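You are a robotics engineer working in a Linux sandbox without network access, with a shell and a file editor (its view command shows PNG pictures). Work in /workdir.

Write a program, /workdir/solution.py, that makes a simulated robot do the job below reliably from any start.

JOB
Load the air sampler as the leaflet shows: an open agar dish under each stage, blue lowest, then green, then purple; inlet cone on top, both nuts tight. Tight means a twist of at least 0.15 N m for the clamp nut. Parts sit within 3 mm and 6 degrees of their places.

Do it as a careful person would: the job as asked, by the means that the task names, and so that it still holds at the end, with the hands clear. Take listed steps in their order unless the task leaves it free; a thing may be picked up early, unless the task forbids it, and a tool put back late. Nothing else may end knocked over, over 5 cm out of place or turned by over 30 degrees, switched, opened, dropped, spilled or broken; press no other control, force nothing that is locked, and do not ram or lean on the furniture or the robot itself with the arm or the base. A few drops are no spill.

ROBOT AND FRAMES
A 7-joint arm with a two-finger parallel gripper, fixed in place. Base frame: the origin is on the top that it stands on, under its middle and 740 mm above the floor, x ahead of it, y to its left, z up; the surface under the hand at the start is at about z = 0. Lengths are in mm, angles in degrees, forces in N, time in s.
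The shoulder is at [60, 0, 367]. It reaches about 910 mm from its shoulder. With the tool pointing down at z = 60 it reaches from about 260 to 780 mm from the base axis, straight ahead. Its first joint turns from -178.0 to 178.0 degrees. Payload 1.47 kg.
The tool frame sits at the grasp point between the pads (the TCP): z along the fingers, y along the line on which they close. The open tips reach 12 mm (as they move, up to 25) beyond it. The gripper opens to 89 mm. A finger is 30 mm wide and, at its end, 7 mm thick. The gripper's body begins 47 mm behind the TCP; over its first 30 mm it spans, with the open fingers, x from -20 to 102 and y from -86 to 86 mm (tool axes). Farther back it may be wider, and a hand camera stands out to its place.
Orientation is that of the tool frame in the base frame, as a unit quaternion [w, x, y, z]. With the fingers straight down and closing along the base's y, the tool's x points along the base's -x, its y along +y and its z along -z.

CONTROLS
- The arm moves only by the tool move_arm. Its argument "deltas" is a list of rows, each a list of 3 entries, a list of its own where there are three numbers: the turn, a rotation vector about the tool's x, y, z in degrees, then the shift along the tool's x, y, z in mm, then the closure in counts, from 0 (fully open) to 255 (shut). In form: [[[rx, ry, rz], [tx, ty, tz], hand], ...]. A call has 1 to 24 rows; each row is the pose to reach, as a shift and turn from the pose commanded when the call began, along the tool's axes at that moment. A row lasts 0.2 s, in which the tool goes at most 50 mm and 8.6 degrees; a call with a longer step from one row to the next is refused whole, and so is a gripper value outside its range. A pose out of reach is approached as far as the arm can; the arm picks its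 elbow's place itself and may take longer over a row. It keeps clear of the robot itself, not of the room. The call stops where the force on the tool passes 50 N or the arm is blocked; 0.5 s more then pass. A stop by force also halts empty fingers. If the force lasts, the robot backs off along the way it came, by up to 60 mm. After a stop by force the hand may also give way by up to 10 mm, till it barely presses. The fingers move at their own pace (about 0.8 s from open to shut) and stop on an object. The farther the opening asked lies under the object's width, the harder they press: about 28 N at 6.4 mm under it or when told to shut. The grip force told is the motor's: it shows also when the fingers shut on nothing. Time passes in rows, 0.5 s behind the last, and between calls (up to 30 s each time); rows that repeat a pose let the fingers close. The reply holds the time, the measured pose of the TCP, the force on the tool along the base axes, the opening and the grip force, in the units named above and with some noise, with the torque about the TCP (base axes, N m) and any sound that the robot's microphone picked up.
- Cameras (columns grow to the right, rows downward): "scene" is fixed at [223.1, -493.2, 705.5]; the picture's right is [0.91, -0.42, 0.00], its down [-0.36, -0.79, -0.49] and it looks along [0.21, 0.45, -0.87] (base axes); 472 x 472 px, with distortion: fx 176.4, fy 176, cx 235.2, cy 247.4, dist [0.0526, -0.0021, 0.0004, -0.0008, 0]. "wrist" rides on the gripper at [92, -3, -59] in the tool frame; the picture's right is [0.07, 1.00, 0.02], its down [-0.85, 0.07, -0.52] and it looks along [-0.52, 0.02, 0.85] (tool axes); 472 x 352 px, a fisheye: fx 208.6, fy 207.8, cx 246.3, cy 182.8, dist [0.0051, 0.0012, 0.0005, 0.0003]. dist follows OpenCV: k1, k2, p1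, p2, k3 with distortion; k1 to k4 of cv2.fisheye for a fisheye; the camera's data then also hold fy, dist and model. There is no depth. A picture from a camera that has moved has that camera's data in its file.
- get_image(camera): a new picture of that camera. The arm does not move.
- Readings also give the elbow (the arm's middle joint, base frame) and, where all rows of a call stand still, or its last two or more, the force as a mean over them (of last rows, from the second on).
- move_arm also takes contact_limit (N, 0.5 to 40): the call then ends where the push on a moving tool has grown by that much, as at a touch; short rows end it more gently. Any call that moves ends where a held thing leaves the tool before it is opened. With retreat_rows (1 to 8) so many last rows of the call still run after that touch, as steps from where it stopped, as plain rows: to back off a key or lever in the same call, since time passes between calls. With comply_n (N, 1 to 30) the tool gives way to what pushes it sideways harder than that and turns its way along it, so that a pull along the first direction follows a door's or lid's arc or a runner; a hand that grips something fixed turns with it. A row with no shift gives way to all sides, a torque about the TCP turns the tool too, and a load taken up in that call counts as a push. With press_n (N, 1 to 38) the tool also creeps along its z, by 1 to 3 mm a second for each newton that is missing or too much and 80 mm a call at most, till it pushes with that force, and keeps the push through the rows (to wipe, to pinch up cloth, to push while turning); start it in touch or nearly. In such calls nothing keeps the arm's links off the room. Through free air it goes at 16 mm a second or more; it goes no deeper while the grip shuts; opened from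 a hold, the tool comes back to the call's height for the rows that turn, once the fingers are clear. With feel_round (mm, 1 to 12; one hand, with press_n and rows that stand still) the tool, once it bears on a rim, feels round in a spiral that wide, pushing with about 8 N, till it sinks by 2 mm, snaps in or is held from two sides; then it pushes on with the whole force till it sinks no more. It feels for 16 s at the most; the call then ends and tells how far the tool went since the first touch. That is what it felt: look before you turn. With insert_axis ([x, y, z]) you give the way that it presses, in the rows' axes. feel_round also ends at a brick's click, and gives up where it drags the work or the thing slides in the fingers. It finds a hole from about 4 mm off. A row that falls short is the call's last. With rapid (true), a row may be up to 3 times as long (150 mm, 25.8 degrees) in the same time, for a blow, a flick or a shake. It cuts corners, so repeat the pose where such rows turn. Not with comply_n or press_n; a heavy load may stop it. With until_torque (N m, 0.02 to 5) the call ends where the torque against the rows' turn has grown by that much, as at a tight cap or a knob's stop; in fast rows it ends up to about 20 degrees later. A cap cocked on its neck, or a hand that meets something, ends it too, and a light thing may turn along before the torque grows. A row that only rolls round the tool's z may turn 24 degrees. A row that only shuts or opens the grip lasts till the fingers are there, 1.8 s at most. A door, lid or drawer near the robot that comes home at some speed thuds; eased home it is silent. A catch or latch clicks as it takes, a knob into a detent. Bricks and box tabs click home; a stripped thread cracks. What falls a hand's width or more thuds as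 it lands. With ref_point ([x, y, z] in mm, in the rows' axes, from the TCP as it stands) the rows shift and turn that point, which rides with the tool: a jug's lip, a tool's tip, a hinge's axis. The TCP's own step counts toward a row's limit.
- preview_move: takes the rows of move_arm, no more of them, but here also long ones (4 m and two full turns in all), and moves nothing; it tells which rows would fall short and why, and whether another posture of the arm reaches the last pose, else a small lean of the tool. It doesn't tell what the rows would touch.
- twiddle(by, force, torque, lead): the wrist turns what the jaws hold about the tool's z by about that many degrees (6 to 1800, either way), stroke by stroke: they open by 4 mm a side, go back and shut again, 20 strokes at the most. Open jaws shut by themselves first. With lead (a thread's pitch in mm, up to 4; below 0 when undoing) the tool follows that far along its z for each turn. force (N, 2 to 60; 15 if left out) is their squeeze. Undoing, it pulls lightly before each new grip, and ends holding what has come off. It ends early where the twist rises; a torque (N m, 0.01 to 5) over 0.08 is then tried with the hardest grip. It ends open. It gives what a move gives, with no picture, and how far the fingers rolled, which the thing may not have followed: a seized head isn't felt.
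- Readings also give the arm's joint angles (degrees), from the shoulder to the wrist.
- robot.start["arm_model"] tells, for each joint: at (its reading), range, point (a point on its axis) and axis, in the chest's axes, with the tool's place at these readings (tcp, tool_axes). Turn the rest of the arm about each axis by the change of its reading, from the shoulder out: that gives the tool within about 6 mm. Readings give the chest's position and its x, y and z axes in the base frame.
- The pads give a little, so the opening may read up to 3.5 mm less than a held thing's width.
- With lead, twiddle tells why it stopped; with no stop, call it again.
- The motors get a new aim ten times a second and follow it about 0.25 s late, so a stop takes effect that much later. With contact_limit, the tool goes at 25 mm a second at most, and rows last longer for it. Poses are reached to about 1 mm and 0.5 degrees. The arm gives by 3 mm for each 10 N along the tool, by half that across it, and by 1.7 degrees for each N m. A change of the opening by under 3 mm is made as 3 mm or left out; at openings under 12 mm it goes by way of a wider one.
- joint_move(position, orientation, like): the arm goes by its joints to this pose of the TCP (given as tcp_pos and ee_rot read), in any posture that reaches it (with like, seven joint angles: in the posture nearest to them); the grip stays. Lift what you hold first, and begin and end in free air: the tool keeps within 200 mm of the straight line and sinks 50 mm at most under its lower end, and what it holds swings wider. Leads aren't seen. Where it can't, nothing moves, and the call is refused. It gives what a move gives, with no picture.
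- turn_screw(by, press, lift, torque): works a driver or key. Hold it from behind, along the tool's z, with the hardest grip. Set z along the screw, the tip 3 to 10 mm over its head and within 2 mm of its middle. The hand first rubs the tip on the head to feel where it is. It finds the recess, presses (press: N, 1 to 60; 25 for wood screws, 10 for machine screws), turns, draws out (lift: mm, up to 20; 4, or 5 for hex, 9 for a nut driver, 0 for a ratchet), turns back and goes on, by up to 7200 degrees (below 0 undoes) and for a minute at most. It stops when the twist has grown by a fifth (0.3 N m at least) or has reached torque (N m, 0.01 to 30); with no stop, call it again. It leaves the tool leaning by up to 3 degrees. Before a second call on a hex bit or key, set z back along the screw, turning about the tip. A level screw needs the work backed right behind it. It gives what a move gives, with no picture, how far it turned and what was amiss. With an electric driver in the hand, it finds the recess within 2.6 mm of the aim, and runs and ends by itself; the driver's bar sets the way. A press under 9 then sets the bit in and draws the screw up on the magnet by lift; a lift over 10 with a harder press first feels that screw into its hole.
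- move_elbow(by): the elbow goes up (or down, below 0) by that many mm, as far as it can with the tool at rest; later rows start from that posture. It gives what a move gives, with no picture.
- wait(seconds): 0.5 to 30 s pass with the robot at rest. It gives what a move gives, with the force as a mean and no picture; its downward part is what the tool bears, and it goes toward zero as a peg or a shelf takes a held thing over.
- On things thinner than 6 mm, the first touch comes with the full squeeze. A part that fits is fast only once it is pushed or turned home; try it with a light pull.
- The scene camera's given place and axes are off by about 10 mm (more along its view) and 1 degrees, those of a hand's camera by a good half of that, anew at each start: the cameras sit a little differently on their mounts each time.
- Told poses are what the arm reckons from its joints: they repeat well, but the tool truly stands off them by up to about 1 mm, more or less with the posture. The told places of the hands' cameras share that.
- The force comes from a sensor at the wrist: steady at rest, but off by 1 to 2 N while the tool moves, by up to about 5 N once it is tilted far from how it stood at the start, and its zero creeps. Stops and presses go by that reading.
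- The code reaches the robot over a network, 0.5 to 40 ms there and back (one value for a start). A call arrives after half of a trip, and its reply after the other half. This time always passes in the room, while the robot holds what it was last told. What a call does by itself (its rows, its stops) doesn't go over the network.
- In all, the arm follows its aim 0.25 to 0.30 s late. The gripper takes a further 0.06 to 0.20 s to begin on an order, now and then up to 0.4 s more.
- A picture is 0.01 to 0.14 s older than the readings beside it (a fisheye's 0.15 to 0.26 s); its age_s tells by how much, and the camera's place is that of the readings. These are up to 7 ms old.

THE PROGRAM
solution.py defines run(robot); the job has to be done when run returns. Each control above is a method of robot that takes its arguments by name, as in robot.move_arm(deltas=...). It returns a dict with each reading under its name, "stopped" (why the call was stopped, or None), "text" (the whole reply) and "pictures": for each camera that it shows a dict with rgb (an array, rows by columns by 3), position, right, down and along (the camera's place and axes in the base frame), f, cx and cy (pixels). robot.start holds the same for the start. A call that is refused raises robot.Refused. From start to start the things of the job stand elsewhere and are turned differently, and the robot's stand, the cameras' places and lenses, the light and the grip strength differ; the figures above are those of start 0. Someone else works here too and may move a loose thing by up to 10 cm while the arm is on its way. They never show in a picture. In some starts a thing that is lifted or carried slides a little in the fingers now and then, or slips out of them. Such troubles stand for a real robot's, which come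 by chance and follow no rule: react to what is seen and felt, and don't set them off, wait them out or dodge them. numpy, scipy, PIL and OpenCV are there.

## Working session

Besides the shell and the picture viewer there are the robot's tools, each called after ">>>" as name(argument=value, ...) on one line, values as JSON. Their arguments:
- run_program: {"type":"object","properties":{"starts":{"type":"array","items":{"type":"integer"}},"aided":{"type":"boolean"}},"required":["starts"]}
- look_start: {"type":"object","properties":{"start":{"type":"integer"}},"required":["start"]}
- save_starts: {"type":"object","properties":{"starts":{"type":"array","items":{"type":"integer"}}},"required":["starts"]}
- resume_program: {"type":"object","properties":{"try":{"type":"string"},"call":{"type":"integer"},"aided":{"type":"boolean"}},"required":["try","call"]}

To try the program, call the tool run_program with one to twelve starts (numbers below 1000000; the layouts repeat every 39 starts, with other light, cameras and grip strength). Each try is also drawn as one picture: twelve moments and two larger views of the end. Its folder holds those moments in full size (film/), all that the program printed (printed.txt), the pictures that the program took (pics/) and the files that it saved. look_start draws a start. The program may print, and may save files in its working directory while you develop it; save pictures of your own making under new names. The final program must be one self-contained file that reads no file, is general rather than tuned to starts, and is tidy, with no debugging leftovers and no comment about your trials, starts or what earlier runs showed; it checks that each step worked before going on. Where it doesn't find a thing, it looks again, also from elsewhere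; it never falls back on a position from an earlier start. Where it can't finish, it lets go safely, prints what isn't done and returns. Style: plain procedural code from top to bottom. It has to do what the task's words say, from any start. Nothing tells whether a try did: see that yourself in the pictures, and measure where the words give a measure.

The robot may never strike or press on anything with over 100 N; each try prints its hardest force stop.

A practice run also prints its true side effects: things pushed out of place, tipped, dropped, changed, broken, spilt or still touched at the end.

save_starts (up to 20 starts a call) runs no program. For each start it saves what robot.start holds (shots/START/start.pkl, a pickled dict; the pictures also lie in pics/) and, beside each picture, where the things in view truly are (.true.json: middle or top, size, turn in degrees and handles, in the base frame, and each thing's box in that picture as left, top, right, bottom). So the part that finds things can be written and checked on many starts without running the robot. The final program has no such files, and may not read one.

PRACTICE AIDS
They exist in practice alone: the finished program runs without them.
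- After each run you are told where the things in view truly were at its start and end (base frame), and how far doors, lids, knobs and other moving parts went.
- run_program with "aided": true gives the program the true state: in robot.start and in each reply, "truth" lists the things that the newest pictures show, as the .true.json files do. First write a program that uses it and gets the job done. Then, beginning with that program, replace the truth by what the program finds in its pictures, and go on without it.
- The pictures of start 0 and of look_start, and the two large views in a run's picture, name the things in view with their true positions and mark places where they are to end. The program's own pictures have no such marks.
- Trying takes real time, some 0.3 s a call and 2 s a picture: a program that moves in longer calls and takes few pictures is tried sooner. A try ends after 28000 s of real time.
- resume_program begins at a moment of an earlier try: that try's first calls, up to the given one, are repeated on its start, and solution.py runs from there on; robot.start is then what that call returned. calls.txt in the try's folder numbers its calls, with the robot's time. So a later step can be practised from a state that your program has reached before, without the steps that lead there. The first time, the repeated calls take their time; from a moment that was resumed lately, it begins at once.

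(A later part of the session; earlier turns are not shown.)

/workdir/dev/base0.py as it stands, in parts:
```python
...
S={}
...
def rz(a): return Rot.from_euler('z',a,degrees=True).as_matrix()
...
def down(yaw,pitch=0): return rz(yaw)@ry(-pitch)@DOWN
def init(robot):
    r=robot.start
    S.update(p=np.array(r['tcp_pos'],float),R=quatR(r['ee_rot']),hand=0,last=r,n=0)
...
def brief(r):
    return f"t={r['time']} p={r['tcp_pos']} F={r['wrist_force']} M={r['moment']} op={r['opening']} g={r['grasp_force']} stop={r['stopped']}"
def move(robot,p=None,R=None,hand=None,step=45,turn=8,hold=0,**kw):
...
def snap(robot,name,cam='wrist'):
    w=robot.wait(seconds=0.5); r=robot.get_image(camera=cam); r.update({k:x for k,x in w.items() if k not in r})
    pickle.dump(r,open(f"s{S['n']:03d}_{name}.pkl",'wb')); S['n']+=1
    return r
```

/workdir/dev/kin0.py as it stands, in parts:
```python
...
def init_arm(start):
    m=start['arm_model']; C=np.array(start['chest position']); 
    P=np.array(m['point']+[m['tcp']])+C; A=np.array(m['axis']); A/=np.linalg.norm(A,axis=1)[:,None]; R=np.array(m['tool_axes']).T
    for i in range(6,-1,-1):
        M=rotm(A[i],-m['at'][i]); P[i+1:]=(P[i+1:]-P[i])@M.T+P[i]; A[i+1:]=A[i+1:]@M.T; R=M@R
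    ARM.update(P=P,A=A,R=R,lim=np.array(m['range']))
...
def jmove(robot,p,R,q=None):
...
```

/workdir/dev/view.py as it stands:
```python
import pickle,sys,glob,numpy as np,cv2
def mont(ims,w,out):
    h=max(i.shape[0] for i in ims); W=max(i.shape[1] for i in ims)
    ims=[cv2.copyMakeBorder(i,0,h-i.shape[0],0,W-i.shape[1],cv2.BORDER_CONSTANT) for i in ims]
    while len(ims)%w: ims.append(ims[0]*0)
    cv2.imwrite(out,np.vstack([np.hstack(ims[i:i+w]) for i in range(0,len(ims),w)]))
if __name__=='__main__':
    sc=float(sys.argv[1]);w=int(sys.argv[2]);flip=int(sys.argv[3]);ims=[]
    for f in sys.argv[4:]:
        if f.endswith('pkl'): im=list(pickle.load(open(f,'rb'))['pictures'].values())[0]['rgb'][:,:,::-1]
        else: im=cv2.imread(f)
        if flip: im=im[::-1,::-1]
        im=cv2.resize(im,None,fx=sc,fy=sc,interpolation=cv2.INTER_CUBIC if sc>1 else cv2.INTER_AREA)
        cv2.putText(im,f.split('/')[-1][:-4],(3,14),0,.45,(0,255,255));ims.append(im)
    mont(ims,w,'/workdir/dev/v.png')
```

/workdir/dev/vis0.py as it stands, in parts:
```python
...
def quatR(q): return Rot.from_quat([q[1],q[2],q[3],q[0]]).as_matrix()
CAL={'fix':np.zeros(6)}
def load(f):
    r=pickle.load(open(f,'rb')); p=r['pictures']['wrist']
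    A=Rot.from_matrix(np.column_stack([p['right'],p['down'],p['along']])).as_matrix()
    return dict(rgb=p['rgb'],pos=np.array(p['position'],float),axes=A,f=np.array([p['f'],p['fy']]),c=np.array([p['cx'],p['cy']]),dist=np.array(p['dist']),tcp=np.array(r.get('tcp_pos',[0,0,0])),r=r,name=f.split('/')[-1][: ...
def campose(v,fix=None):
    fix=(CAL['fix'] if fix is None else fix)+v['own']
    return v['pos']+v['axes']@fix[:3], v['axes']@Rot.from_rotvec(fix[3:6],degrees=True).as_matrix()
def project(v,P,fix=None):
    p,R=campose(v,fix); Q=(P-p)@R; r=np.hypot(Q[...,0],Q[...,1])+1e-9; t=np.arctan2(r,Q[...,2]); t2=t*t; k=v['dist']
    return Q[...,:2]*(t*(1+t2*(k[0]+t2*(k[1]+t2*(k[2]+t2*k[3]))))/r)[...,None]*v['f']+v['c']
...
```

```bash
cd /workdir/dev; cat > metro.py <<'E'
from vis0 import *
from view import mont
from scipy.ndimage import map_coordinates
def circ(c,r,z,a0=0,a1=360,n=60):
    a=np.radians(np.linspace(a0,a1,n,endpoint=False)); 
    return np.c_[c[0]+r*np.cos(a),c[1]+r*np.sin(a),a*0+z],np.c_[-np.sin(a),np.cos(a),a*0]
def seg(p,q,n=20):
    p=np.array(p,float);q=np.array(q,float);t=np.linspace(.1,.9,n)[:,None]; return p+(q-p)*t,(q-p)/np.linalg.norm(q-p)+0*t
def sil(c,r,z0,z1,cam,n=12,r1=None):
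    d=cam[:2]-c[:2]; a=np.arctan2(d[1],d[0]); b=np.arccos(min(1,r/np.linalg.norm(d))); r1=r if r1 is None else r1
    return [seg([c[0]+r*np.cos(a+s*b),c[1]+r*np.sin(a+s*b),z0],[c[0]+r1*np.cos(a+s*b),c[1]+r1*np.sin(a+s*b),z1],n) for s in(1,-1)]
def near(c,r,z,cam,far=False,span=None,n=30):
    d=cam[:2]-c[:2]; a=np.degrees(np.arctan2(d[1],d[0]))+180*far; b=np.degrees(np.arccos(min(1,r/np.linalg.norm(d))))*.8 if span is None else span
    return circ(c,r,z,a-b,a+b,n)
def pts(model,x,v):
    C=model(x,campose(v)[0]); return np.vstack([c[0] for c in C]),np.vstack([c[1] for c in C])
def fit(model,x0,V,free=None,searches=(4,3,2,2,1.5)):
    x=dict(x0); keys=free or list(x)
    for sr in searches:
        O=[]
        for v in V:
            P,T=pts(model,x,v); u=project(v,P); t=project(v,P+T*.1)-u; t/=np.linalg.norm(t,axis=1)[:,None]; n=t[:,::-1]*[1,-1]
            s=np.arange(-sr-.5,sr+.51,.25); U=u[:,None]+n[:,None]*s[:,None]
            im=cv2.GaussianBlur(v['rgb'].astype(np.float32),(0,0),.6)
            pr=np.stack([map_coordinates(im[...,k],[U[...,1],U[...,0]],order=3) for k in range(3)],-1)
            g=np.linalg.norm(pr[:,4:]-pr[:,:-4],axis=-1); k=g.argmax(1); w=np.clip(g.max(1)/12,0,1)**2*(k>0)*(k<g.shape[1]-1)
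            O.append((u+n*s[2:-2][k][:,None],n,w))
        def res(y):
            xx=dict(x); xx.update(zip(keys,y))
            return np.concatenate([((project(v,pts(model,xx,v)[0])-o)*n).sum(1)*w for v,(o,n,w) in zip(V,O)]+[(y-[x[k] for k in keys])*.05])
        r=least_squares(res,[x[k] for k in keys],loss='cauchy',f_scale=.4); x.update(zip(keys,r.x))
    print({k:round(float(a),2) for k,a in x.items()},np.median(np.abs(r.fun[r.fun!=0])))
    return x
def show(model,x,V,size=600,w=3,draw=True):
    ims=[]
    for v in V:
        u=project(v,pts(model,x,v)[0]); c=(u.max(0)+u.min(0))/2; h=(u.max(0)-u.min(0)).max()/2+8; s=size/2/h
        im=cv2.warpAffine(v['rgb'][...,::-1],np.array([[-s,0,size/2+s*c[0]],[0,-s,size/2+s*c[1]]]),(size,size),flags=cv2.INTER_CUBIC)
        im=np.clip(im*1.3,0,255).astype(np.uint8)
        if draw:
            for p in u: cv2.circle(im,tuple(int(round(a)) for a in size/2-s*(p-c)),1,(0,255,255),-1)
        cv2.putText(im,v['name'],(3,14),0,.45,(0,255,255)); ims.append(im)
    mont(ims,w,'v.png')
def get(p):
    V,x=pickle.load(open(f'cal_{p}.pkl','rb')); CAL['fix']=x[:6]; return V
E
cat > m1.py <<'E'
from metro import *
V=get('stage')
def stage(x,cam):
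    c=np.array([x['x'],x['y']]); a=x['a']; u=np.array([np.cos(np.radians(a)),np.sin(np.radians(a))]); w=u[::-1]*[-1,1]
    C=[circ(c,x['R'],x['top']),circ(c,x['Ri'],x['top']),near(c,x['Ri'],x['sieve'],cam,True,50),near(c,x['R'],x['bot'],cam)]
    for s in (1,-1):
        e=c+s*u*x['E']; C+=[circ(e,x['rh'],x['ez'],n=16),circ(e,x['re'],x['ez'],a+90-90*s-100,a+90-90*s+100,20),near(e,x['re'],x['eb'],cam,n=8)]
        for t in(1,-1): C.append(seg(np.r_[c+s*u*31+t*w*x['w'],x['ez']],np.r_[c+s*u*43+t*w*x['w'],x['ez']],6))
    return C
x=fit(stage,dict(x=325,y=-6,a=134,R=30,Ri=26,top=24,sieve=21,bot=0,E=50,rh=3.7,re=10,ez=20,eb=10,w=8),V)
show(stage,x,[V[i] for i in(1,2,3,4,8,9)])
E
python3 m1.py; cp v.png v1.png
cat > m2.py <<'E'
from metro import *
V=get('pump')
def pump(x,cam):
    c=np.array([x['x'],x['y']]); a=x['a']; u=np.array([np.cos(np.radians(a)),np.sin(np.radians(a))]); w=u[::-1]*[-1,1]
    K=[np.r_[c+u*i*x['L']+w*j*x['W'],x['H']] for i,j in((1,1),(1,-1),(-1,-1),(-1,1))]
    C=[seg(K[i],K[i-1]) for i in range(4)]
    c=c+u*x['du']+w*x['dw']
    C+=[circ(c,x['R'],x['top']),circ(c,x['Ri'],x['top']),near(c,x['Ri'],x['floor'],cam,True,50),near(c,x['R'],x['bot'],cam)]
    for s in (1,-1):
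        e=c+s*u*x['E']+w*x['rw']; C+=sil(e,x['rr'],x['bot'],135,cam,30)+sil(e,x['rt'],140,155,cam,8)+[near(e,x['rt'],x['tip'],cam,True,60,6)]
    return C
x=fit(pump,dict(x=352,y=216,a=-108,L=74,W=59,H=49,du=0,dw=5,R=30,Ri=26,top=60,floor=56,bot=50,E=50,rr=3,rt=3,tip=156,rw=0),V,searches=(8,6,5,4,3,2,2,1.5))
show(pump,x,[V[i] for i in(0,1,5,8,9,13)])
E
python3 m2.py
```

```text
{'x': 324.85, 'y': -6.23, 'a': 134.09, 'R': 29.96, 'Ri': 26.12, 'top': 23.86, 'sieve': 20.25, 'bot': 0.13, 'E': 50.04, 'rh': 3.53, 're': 9.75, 'ez': 16.89, 'eb': 7.0, 'w': 8.76} 0.24134232645420223
{'x': 352.23, 'y': 215.84, 'a': -107.96, 'L': 74.27, 'W': 59.22, 'H': 45.72, 'du': -0.04, 'dw': 0.02, 'R': 26.13, 'Ri': 26.14, 'top': 62.16, 'floor': 62.02, 'bot': 48.09, 'E': 46.72, 'rr': 0.0, 'rt': 2.0, 'tip': 161.49, 'rw': 0.1} 0.2462131956311384
```

View /workdir/dev/v1.png

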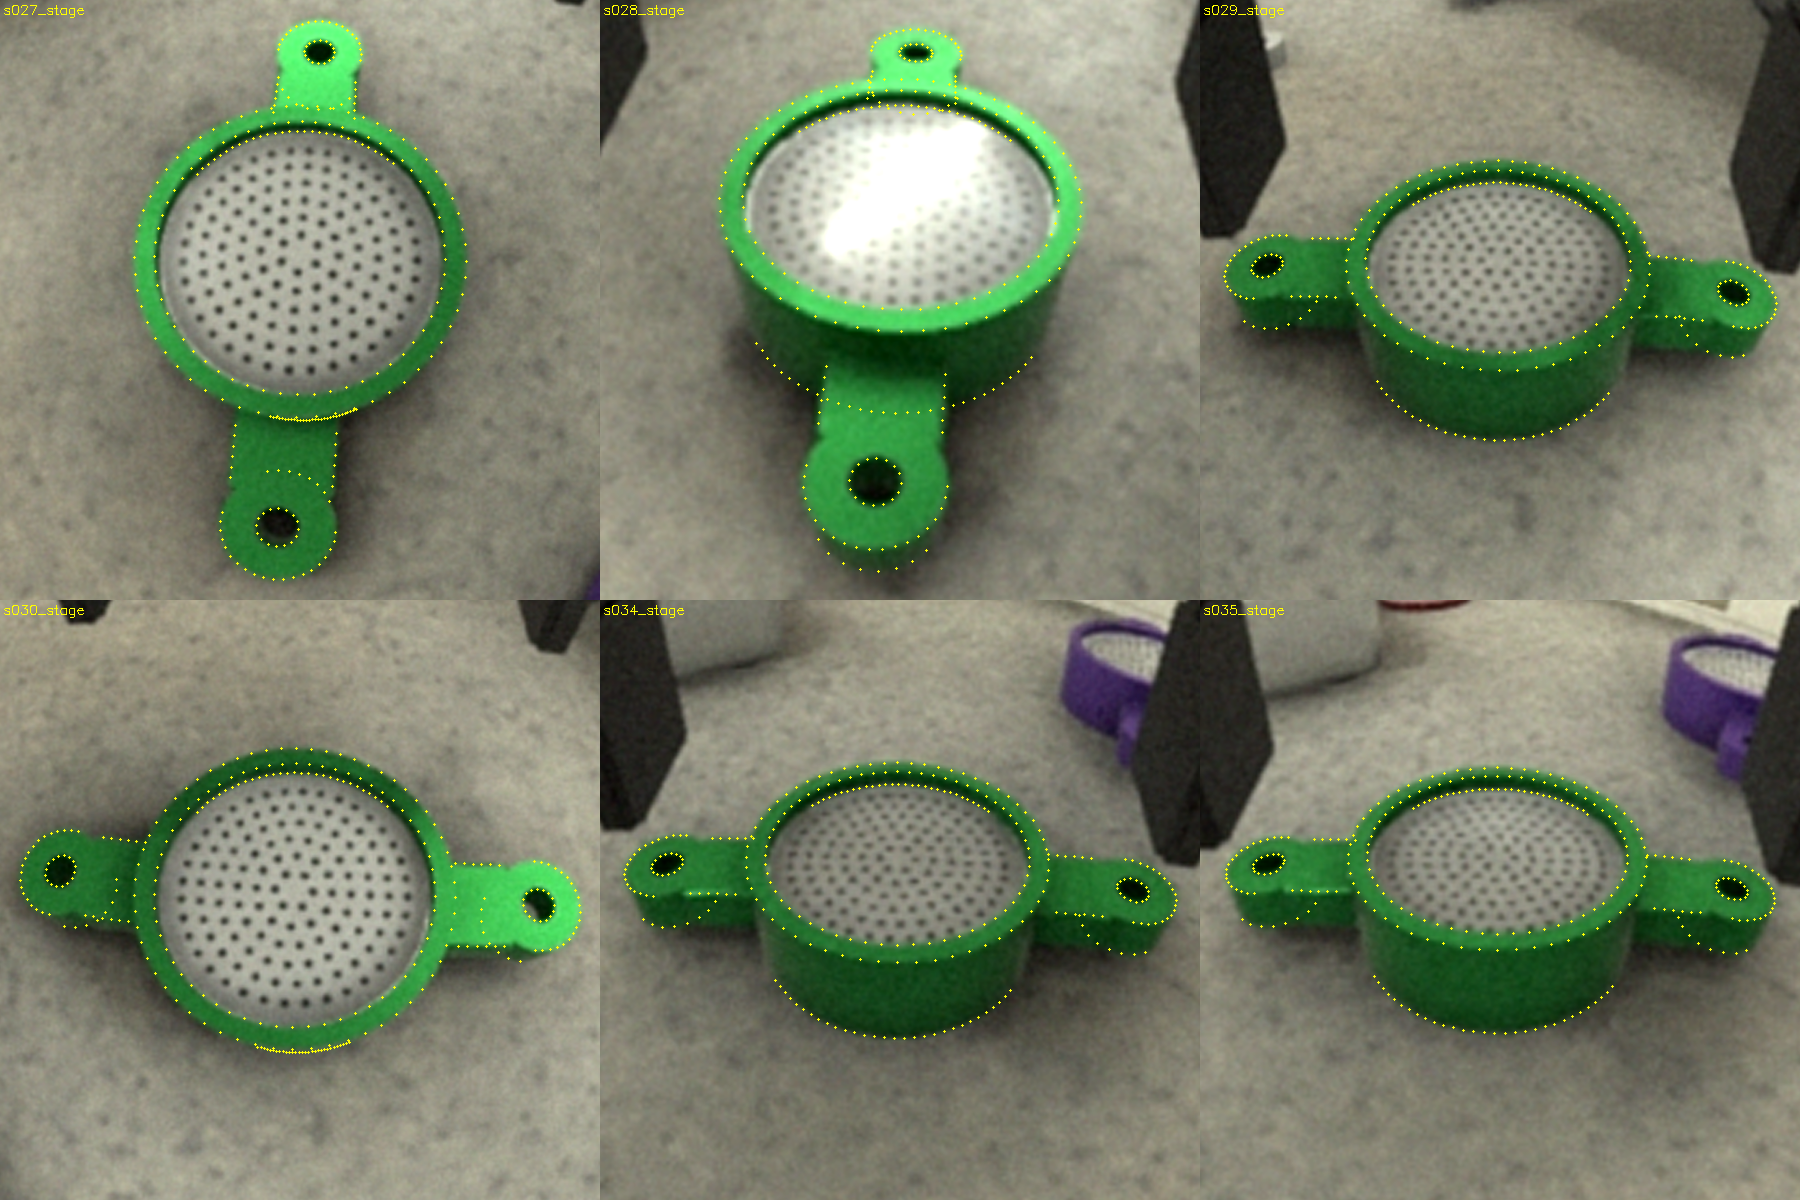

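View /workdir/dev/v.png

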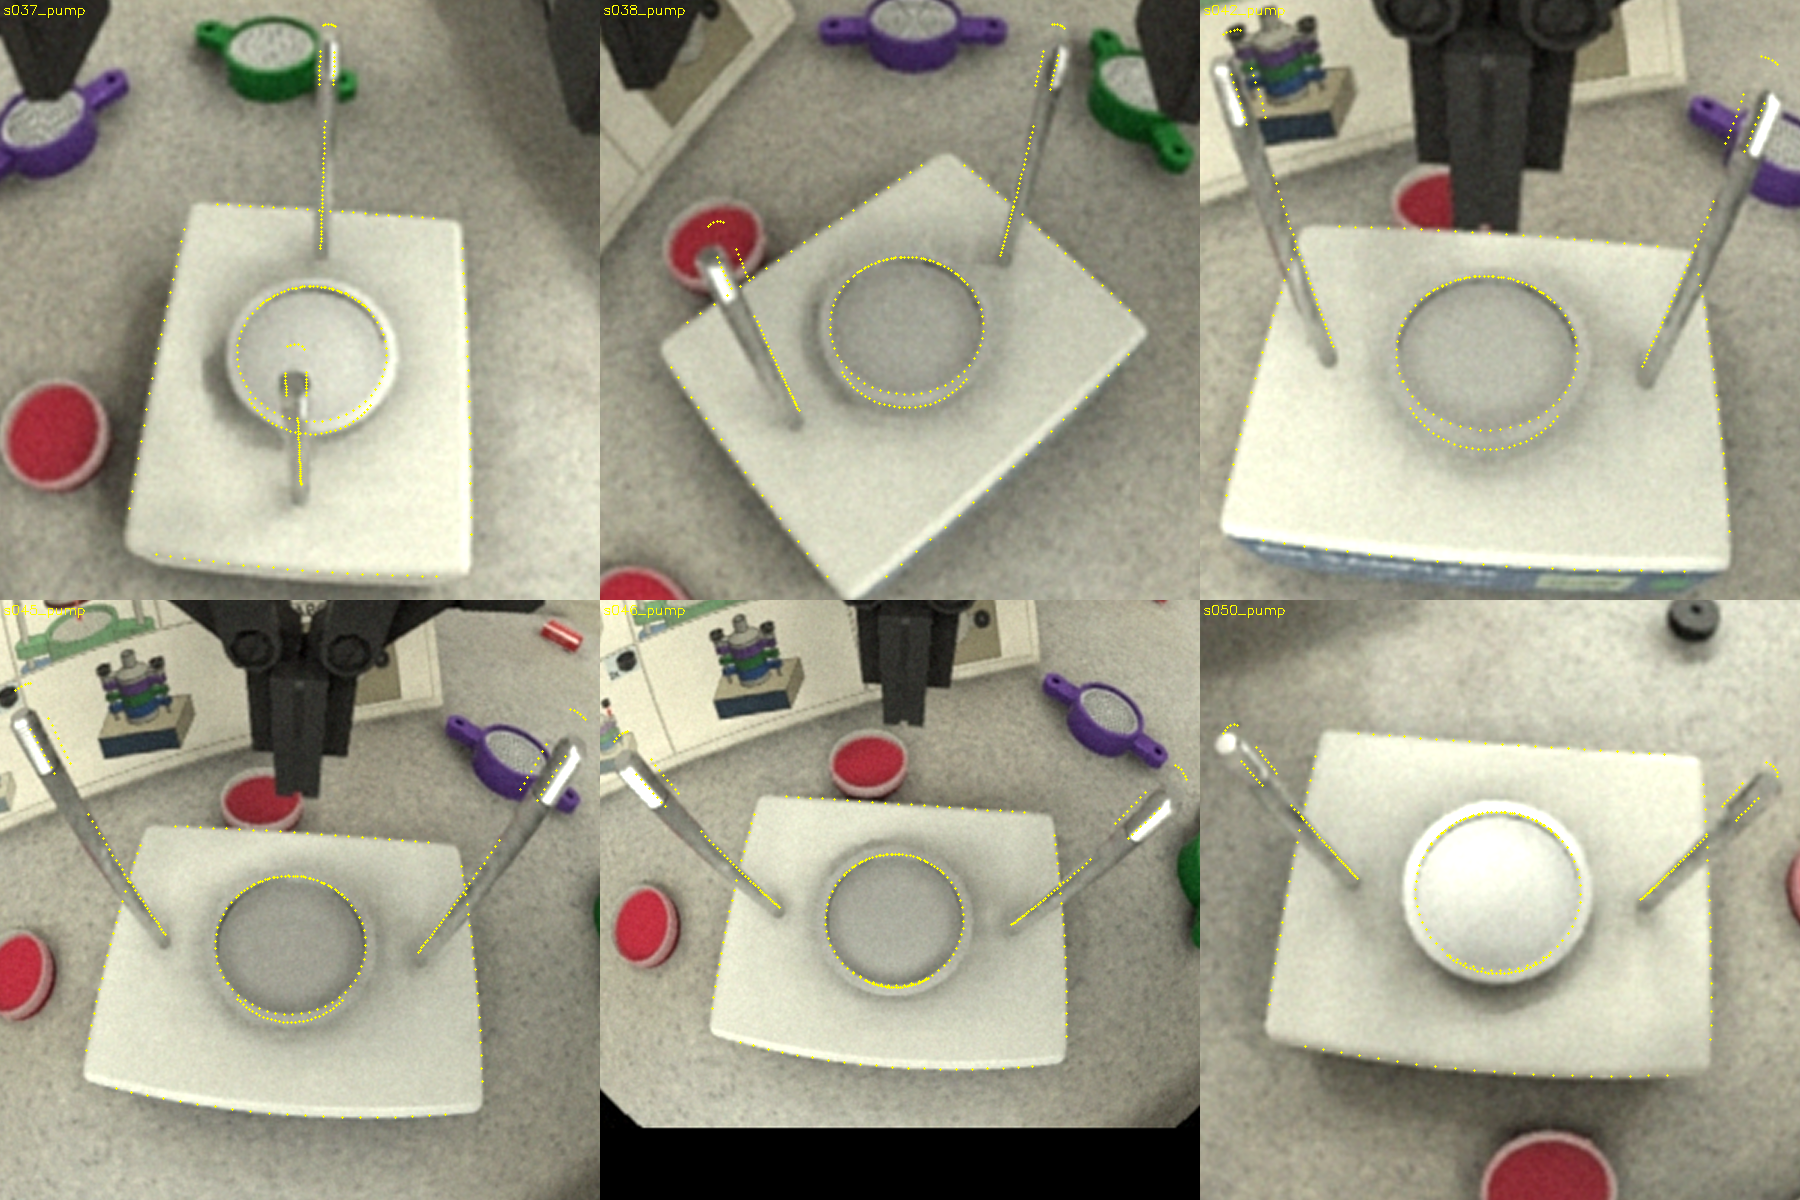

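```bash
cd /workdir/dev; cat > m3.py <<'E'
from metro import *
def cone(x,cam):
    c=np.array([x['x'],x['y']]); a=x['a']; u=np.array([np.cos(np.radians(a)),np.sin(np.radians(a))]); w=u[::-1]*[-1,1]
    C=[circ(c,x['Rt'],x['top']),circ(c,x['Ri'],x['top']),near(c,x['R'],x['sk'],cam,span=110),near(c,x['R'],x['bot'],cam),near(c,x['Rt'],x['neck'],cam)]+sil(c,x['Rt'],28,49,cam)
    for s in (1,-1):
        e=c+s*u*x['E']; C+=[circ(e,x['rh'],x['ez'],n=16),circ(e,x['re'],x['ez'],a+90-90*s-100,a+90-90*s+100,20)]
        for t in(1,-1): C.append(seg(np.r_[c+s*u*31+t*w*x['w'],x['ez']],np.r_[c+s*u*43+t*w*x['w'],x['ez']],6))
    return C
V=get('cone')
x=fit(cone,dict(x=319,y=-217,a=111,R=30,Rt=13,Ri=10,top=50,sk=8,neck=24,bot=0,E=50,rh=3.5,re=10,ez=8,w=8.8),V,searches=(2,2,1.5,1.5,1.5))
show(cone,x,[V[i] for i in(2,6,8,10,12)],360,5); A=cv2.imread('v.png')
def nut(x,cam):
    c=np.array([x['x'],x['y']])
    return [circ(c,x['R'],x['top']),circ(c,x['rh'],x['top'],n=16),near(c,x['R'],x['kb'],cam),near(c,x['hub'],x['bot'],cam,span=30,n=6)]+sil(c,x['Rs'],7,16,cam)
V=get('nut')
x=fit(nut,dict(x=229,y=350,R=13,Rs=13,top=17,rh=3,kb=5,hub=8,bot=0),V,searches=(2,2,1.5,1.5,1.5))
for v in V: v['rgb']=(255*(v['rgb']/255.)**.6/1.3).astype(np.uint8)
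show(nut,x,[V[i] for i in(0,1,2,4,7)],360,5); B=cv2.imread('v.png')
V=[load(f) for f in sorted(glob.glob('../runs/004_start0/s*_dish.pkl'))]
def dish(x,cam):
    c=np.array([x['x'],x['y']])
    return [circ(c,x['R'],x['top']),near(c,x['Ri'],x['top'],cam,span=70),near(c,x['Ri'],x['agar'],cam,True,span=70),near(c,x['R'],x['bot'],cam)]
x=fit(dish,dict(x=268,y=570,R=25,Ri=23.5,top=13,agar=5,bot=0),V,searches=(2,2,1.5,1.5,1.5))
show(dish,x,[V[i] for i in(0,1,2,4,7)],360,5); C=cv2.imread('v.png')
V=get('pump')
def rod(x,cam,ss=(1,-1)):
    c=np.array([x['x'],x['y']]); a=x['a']; u=np.array([np.cos(np.radians(a)),np.sin(np.radians(a))]); C=[]
    for s in ss: C+=sil(c+s*u*x['E'],x['r'],x['z0'],156,cam,40)+[circ(c+s*u*x['E'],x['r'],156,n=10)]
    return C
x=fit(rod,dict(x=352.23,y=215.84,a=-107.96,E=50,r=3,z0=50),V,free=['x','y','a','E','r'],searches=(2,2,1.5,1.5,1.5))
x['z0']=135
show(lambda x,c:rod(x,c,(1,)),x,[V[i] for i in(5,6,7,8,9)],360,5); D=cv2.imread('v.png')
cv2.imwrite('v.png',np.vstack([A,B,C,D]))
E
python3 m3.py; cp v.png v1.png; cat > m4.py <<'E'
from vis0 import *
from view import mont
ims=[]
for f in sorted(glob.glob('../runs/005_start0/s*grip*.pkl')):
    r=pickle.load(open(f,'rb')); p=r['pictures']['scene']; R=quatR(r['ee_rot']); t=np.array(r['tcp_pos'])
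    side=('155' in f) or ('335' in f)
    a,z=np.meshgrid(np.arange(-130,130,.45),np.arange(-200,40,.45))
    P=(np.stack([a,0*a,z],-1) if side else np.stack([0*a,a,z],-1))@R.T+t
    Q=(P-p['position'])@np.column_stack([p['right'],p['down'],p['along']])
    uv=cv2.projectPoints(Q.reshape(-1,3),np.zeros(3),np.zeros(3),np.array([[p['f'],0,p['cx']],[0,p['fy'],p['cy']],[0,0,1]]),p['dist'])[0].reshape(*a.shape,2).astype(np.float32)
    im=cv2.remap(p['rgb'][...,::-1],uv[...,0],uv[...,1],cv2.INTER_CUBIC); im=(255*(im/255.)**.7).astype(np.uint8)
    for k in range(-120,121,20):
        x=int((k+130)/.45); im[::4,x]=(0,255,0); cv2.putText(im,str(k),(x-10,10),0,.35,(0,0,255))
    for k in range(-180,40,20):
        y=int((k+200)/.45); im[y,::4]=(0,255,0); cv2.putText(im,str(k),(0,y),0,.35,(0,0,255))
    ims.append(im); print(f,R.T@(p['position']-t),r['opening'])
mont(ims,3,'v.png')
E
python3 m4.py
```

```text
{'x': 318.8, 'y': -217.22, 'a': 110.8, 'R': 29.96, 'Rt': 12.46, 'Ri': 9.21, 'top': 50.2, 'sk': 10.05, 'neck': 24.21, 'bot': 0.04, 'E': 50.0, 'rh': 3.41, 're': 9.86, 'ez': 10.06, 'w': 8.91} 0.24850335944951932
{'x': 229.69, 'y': 349.7, 'R': 13.5, 'Rs': 13.88, 'top': 16.97, 'rh': 3.02, 'kb': 5.22, 'hub': 7.01, 'bot': -0.63} 0.24385880042911467
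{'x': 267.83, 'y': 570.22, 'R': 25.4, 'Ri': 23.05, 'top': 10.98, 'agar': 5.29, 'bot': 2.95} 0.44698433600055276
{'x': 352.21, 'y': 215.89, 'a': -107.78, 'E': 50.04, 'r': 2.87, 'z0': 50.0} 0.24975980405081627
../runs/005_start0/s069_grip155.pkl [   0.11   219.324 -177.02 ] 88.7
../runs/005_start0/s070_grip65.pkl [ 219.377    0.516 -176.066] 88.7
../runs/005_start0/s071_grip65.pkl [ 219.377    0.516 -176.066] 58.8
../runs/005_start0/s072_grip65.pkl [ 219.377    0.516 -176.066] 25.8
../runs/005_start0/s073_grip245.pkl [-213.739  -51.868 -176.014] 58.8
../runs/005_start0/s074_grip335.pkl [  50.636 -212.68  -176.926] 58.8
```

View /workdir/dev/v1.png

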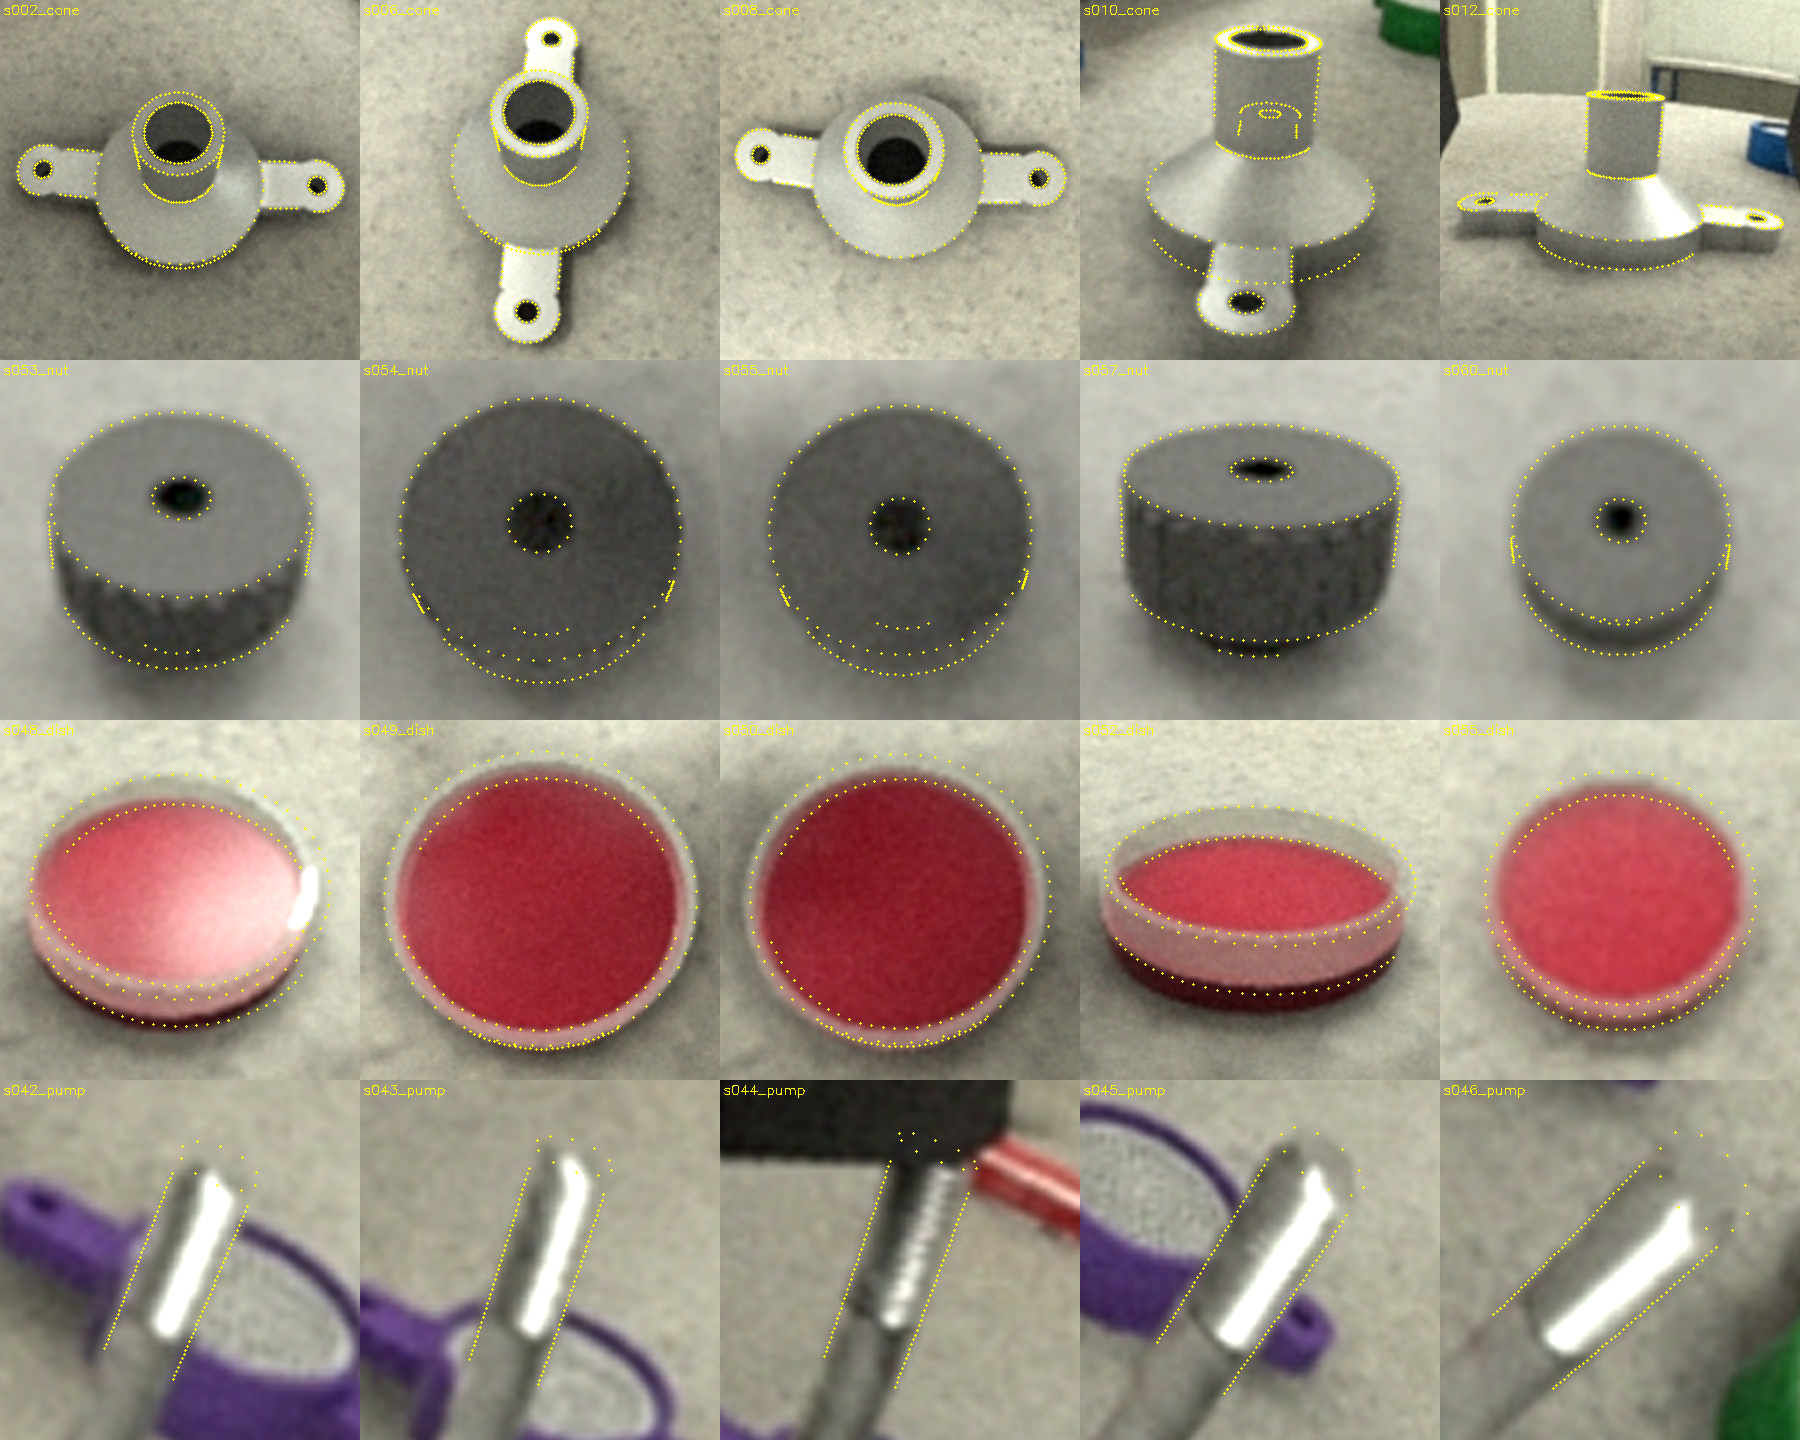

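View /workdir/dev/v.png

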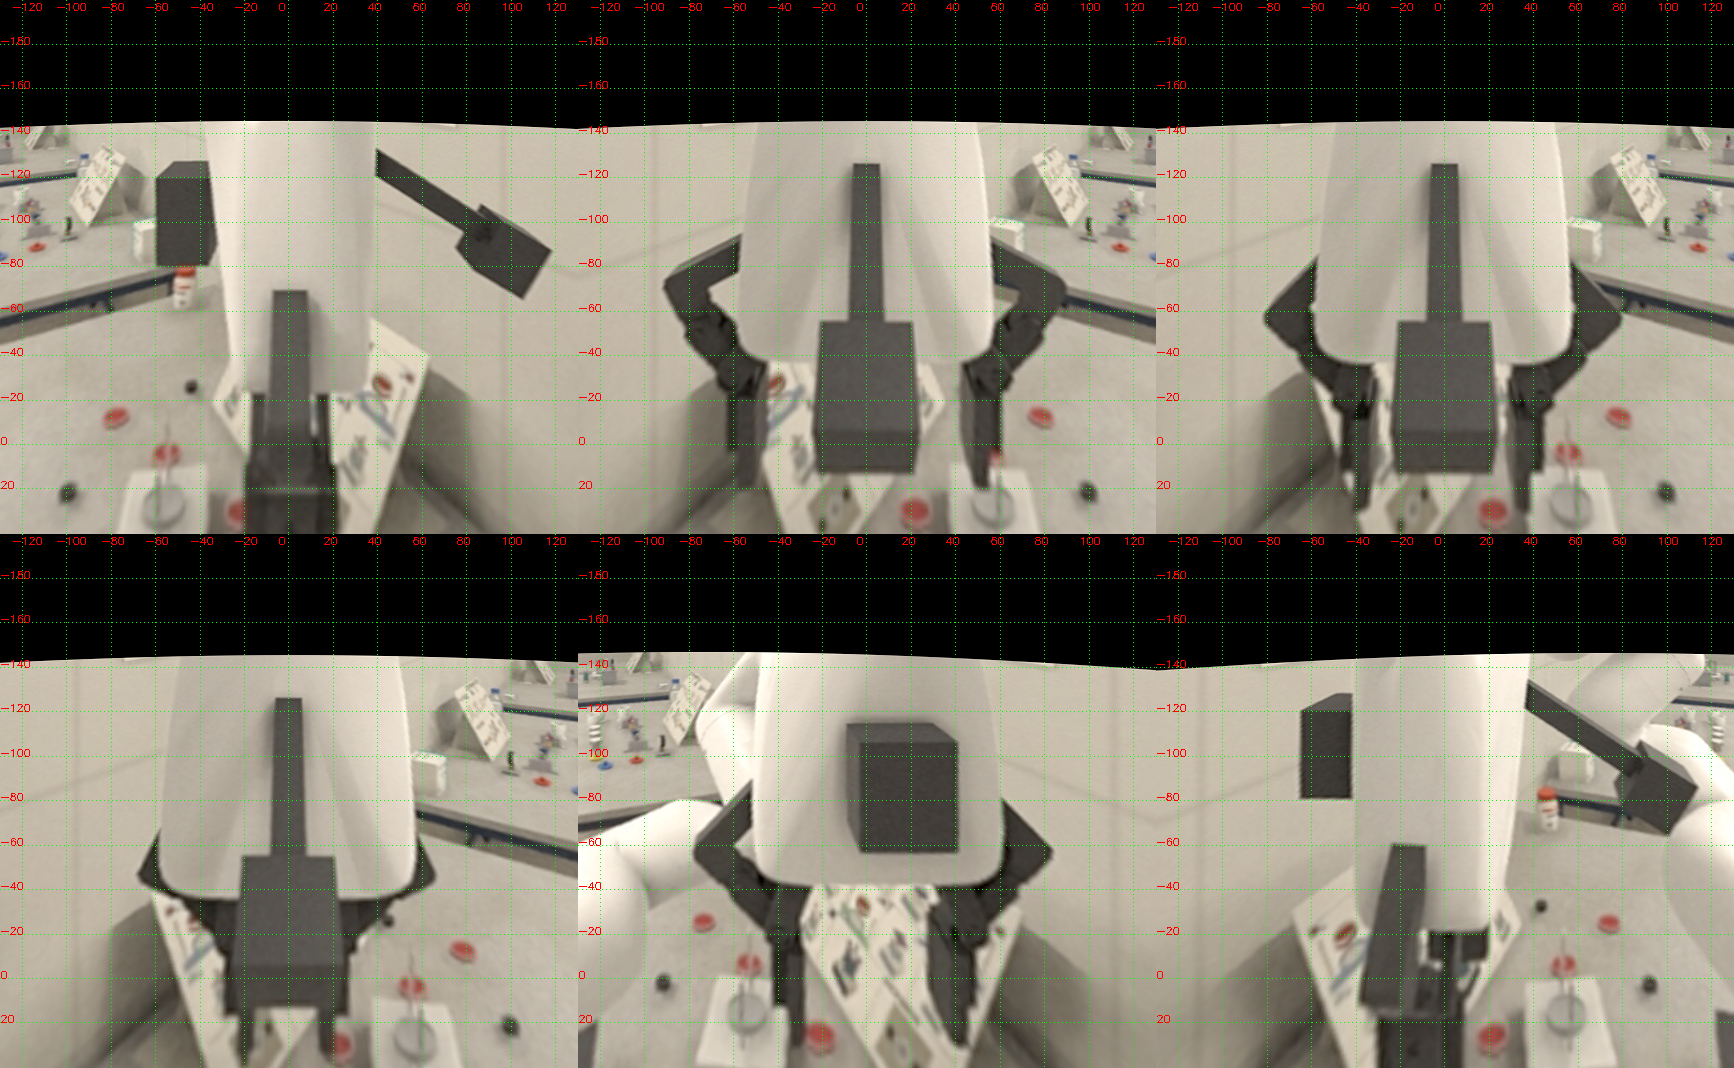

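```bash
cd /workdir
cat dev/base0.py dev/kin0.py > solution.py; cat >> solution.py <<'E'
def cnt(w): return float(np.interp(-w,[-88.7,-68,-58.8,-49,-36.7,-25.8,0],[0,60,85,115,150,180,255]))
def fine(robot,p,R,n=6):
    for k in range(n):
        r=robot.wait(seconds=.5); e=np.array(p)-r['tcp_pos']; w=Rot.from_matrix(R@quatR(r['ee_rot']).T)
        print('   fine',k,e.round(1),w.as_rotvec(degrees=True).round(2))
        if np.linalg.norm(e[:2])<.25 and np.degrees(w.magnitude())<.25: break
        move(robot,S['p']+e,w.as_matrix()@S['R'])
def tr(robot,name):
    r=snap(robot,name)
    print('TRUTH',name,[(t['name'],t['centre'],t['yaw'],t['tilt'],t['foot_top_z']) for t in r['truth'] if t['centre'][2]>30 and t['name']!='leaflet'])
def pick(robot,c,yaw,z,w,name):
    move(robot,[S['p'][0],S['p'][1],260]); jmove(robot,[c[0],c[1],260],down(yaw)); move(robot,[c[0],c[1],z+30],hand=round(cnt(w+16))); move(robot,[c[0],c[1],z],step=10)
    move(robot,hand=round(cnt(w-5)),hold=5); tr(robot,name+'_grip'); move(robot,[c[0],c[1],260]); tr(robot,name+'_up')
def run(robot):
    init(robot); init_arm(robot.start)
    move(robot,[420,0,400])
    P=np.array([352.22,215.86]); Y=252.1; u=rz(Y)[:2,0]; w=rz(Y)[:2,1]
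    jmove(robot,[352,216,330],down(Y))
    def dish(c,lev,yaw):
        pick(robot,c,yaw,23+5.5,50,'dish'); jmove(robot,[*P,260],down(Y)); z=58+24*lev+28.5
        move(robot,[*P,z+10],step=20); fine(robot,[*P,z+10],down(Y)); tr(robot,'dish_over')
        move(robot,S['p']-[0,0,14],step=2,contact_limit=3); tr(robot,'dish_in'); move(robot,hand=round(cnt(62)),hold=3); move(robot,[*P,200],step=20); tr(robot,'dish_done')
    def stage(c,yaw,lev,offs,zg=21+5,wd=60,ear=7):
        pick(robot,c,yaw,zg,wd,'stage'); jmove(robot,[*P,260],down(Y)); z=156-ear+zg
        for o in offs:
            q=P+u*o[0]+w*o[1]
            move(robot,[*q,z+4],step=20); fine(robot,[*q,z+4],down(Y)); tr(robot,'stage_over')
            r=move(robot,S['p']-[0,0,18],step=2,contact_limit=5); print('OFFSET',o,brief(r),'depth',z-r['tcp_pos'][2]); tr(robot,'stage_on')
        r=move(robot,[*S['p'][:2],62+24*lev+zg-4],step=4,contact_limit=6); print('SEAT',brief(r),62+24*lev+zg); tr(robot,'stage_in'); move(robot,hand=round(cnt(wd+12)),hold=3); move(robot,[*P,230],step=20); tr(robot,'stage_done')
    dish([384,365],0,230)
    stage([153,-168],195,0,[(0,0)])
    t=[t for t in robot.get_image(camera='scene')['truth'] if t['name'].startswith('blood') and t['centre'][1]>400][0]
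    move(robot,[300,300,260]);move(robot,[*t['centre'][:2],100]); move(robot,[*t['centre'][:2],50])
    t=[t for t in robot.get_image(camera='wrist')['truth'] if t['name'].startswith('blood') and t['centre'][1]>400][0]
    dish(t['centre'][:2],1,230)
    stage([324.85,-6.23],134.1,1,[(0,.8),(0,1.3),(0,1.8),(0,2.5),(0,0)])
    dish([466,207],2,342)
    stage([467,19],213,2,[(0,0)])
    stage([318.8,-217.2],110.8,3,[(0,0)],zg=25+28,wd=25,ear=0)
    q=P+50*u
    pick(robot,[229.5,349.8],230,25+7,27,'nut'); jmove(robot,[*q,260],down(Y-90)); z=156+32
    move(robot,[*q,z+4],step=20); fine(robot,[*q,z+4],down(Y-90)); tr(robot,'nut_over')
    r=move(robot,S['p']-[0,0,12],step=1.5,contact_limit=4); print('NUT',brief(r)); tr(robot,'nut_on')
    for k in range(4):
        r=robot.twiddle(by=1800,lead=1,torque=.25); print(r['text']); tr(robot,'nut_turned')
    print(' '*3000)
E
```

```text
(no output)
```

>>> run_program(starts=[0], aided=true)

```text
start 0: the program ran to its end; ended at 516 s after 335 calls; force stops 0; side effects: none; picture: runs/006_start0/film.png
truly, at the start (base frame, mm): blood agar dish middle [466.0, 207.0, 6.0], turned -144.0 degrees; fine sieve stage middle [153.0, -168.0, 12.0], turned 15.0 degrees; blood agar dish middle [268.0, 570.0, 6.0], turned -140.0 degrees; medium sieve stage middle [325.0, -6.0, 12.0], turned 134.0 degrees; blood agar dish middle [384.0, 365.0, 6.0], turned -75.0 degrees; coarse sieve stage middle [467.0, 19.0, 12.0], turned 33.0 degrees; inlet cone middle [319.0, -217.0, 25.0], turned 111.0 degrees; clamp nut middle [461.0, 508.0, 8.0], turned 85.0 degrees; clamp nut middle [229.0, 350.0, 8.0], turned -16.0 degrees; sampler pump middle [352.0, 216.0, 78.0], turned -108.0 degrees; leaflet middle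 [614.0, 259.0, 132.0], turned -82.0 degrees
truly, at the end (base frame, mm): fine sieve stage middle [153.0, -168.0, 12.0], turned 15.0 degrees; medium sieve stage middle [353.0, 215.0, 78.0], turned -107.0 degrees; coarse sieve stage middle [352.0, 215.0, 102.0], turned 72.0 degrees; inlet cone middle [352.0, 216.0, 139.0], turned -108.0 degrees; clamp nut middle [337.0, 168.0, 152.0], turned -85.0 degrees; sampler pump middle [352.0, 216.0, 78.0], turned -108.0 degrees; leaflet middle [614.0, 259.0, 132.0], turned -82.0 degrees
```

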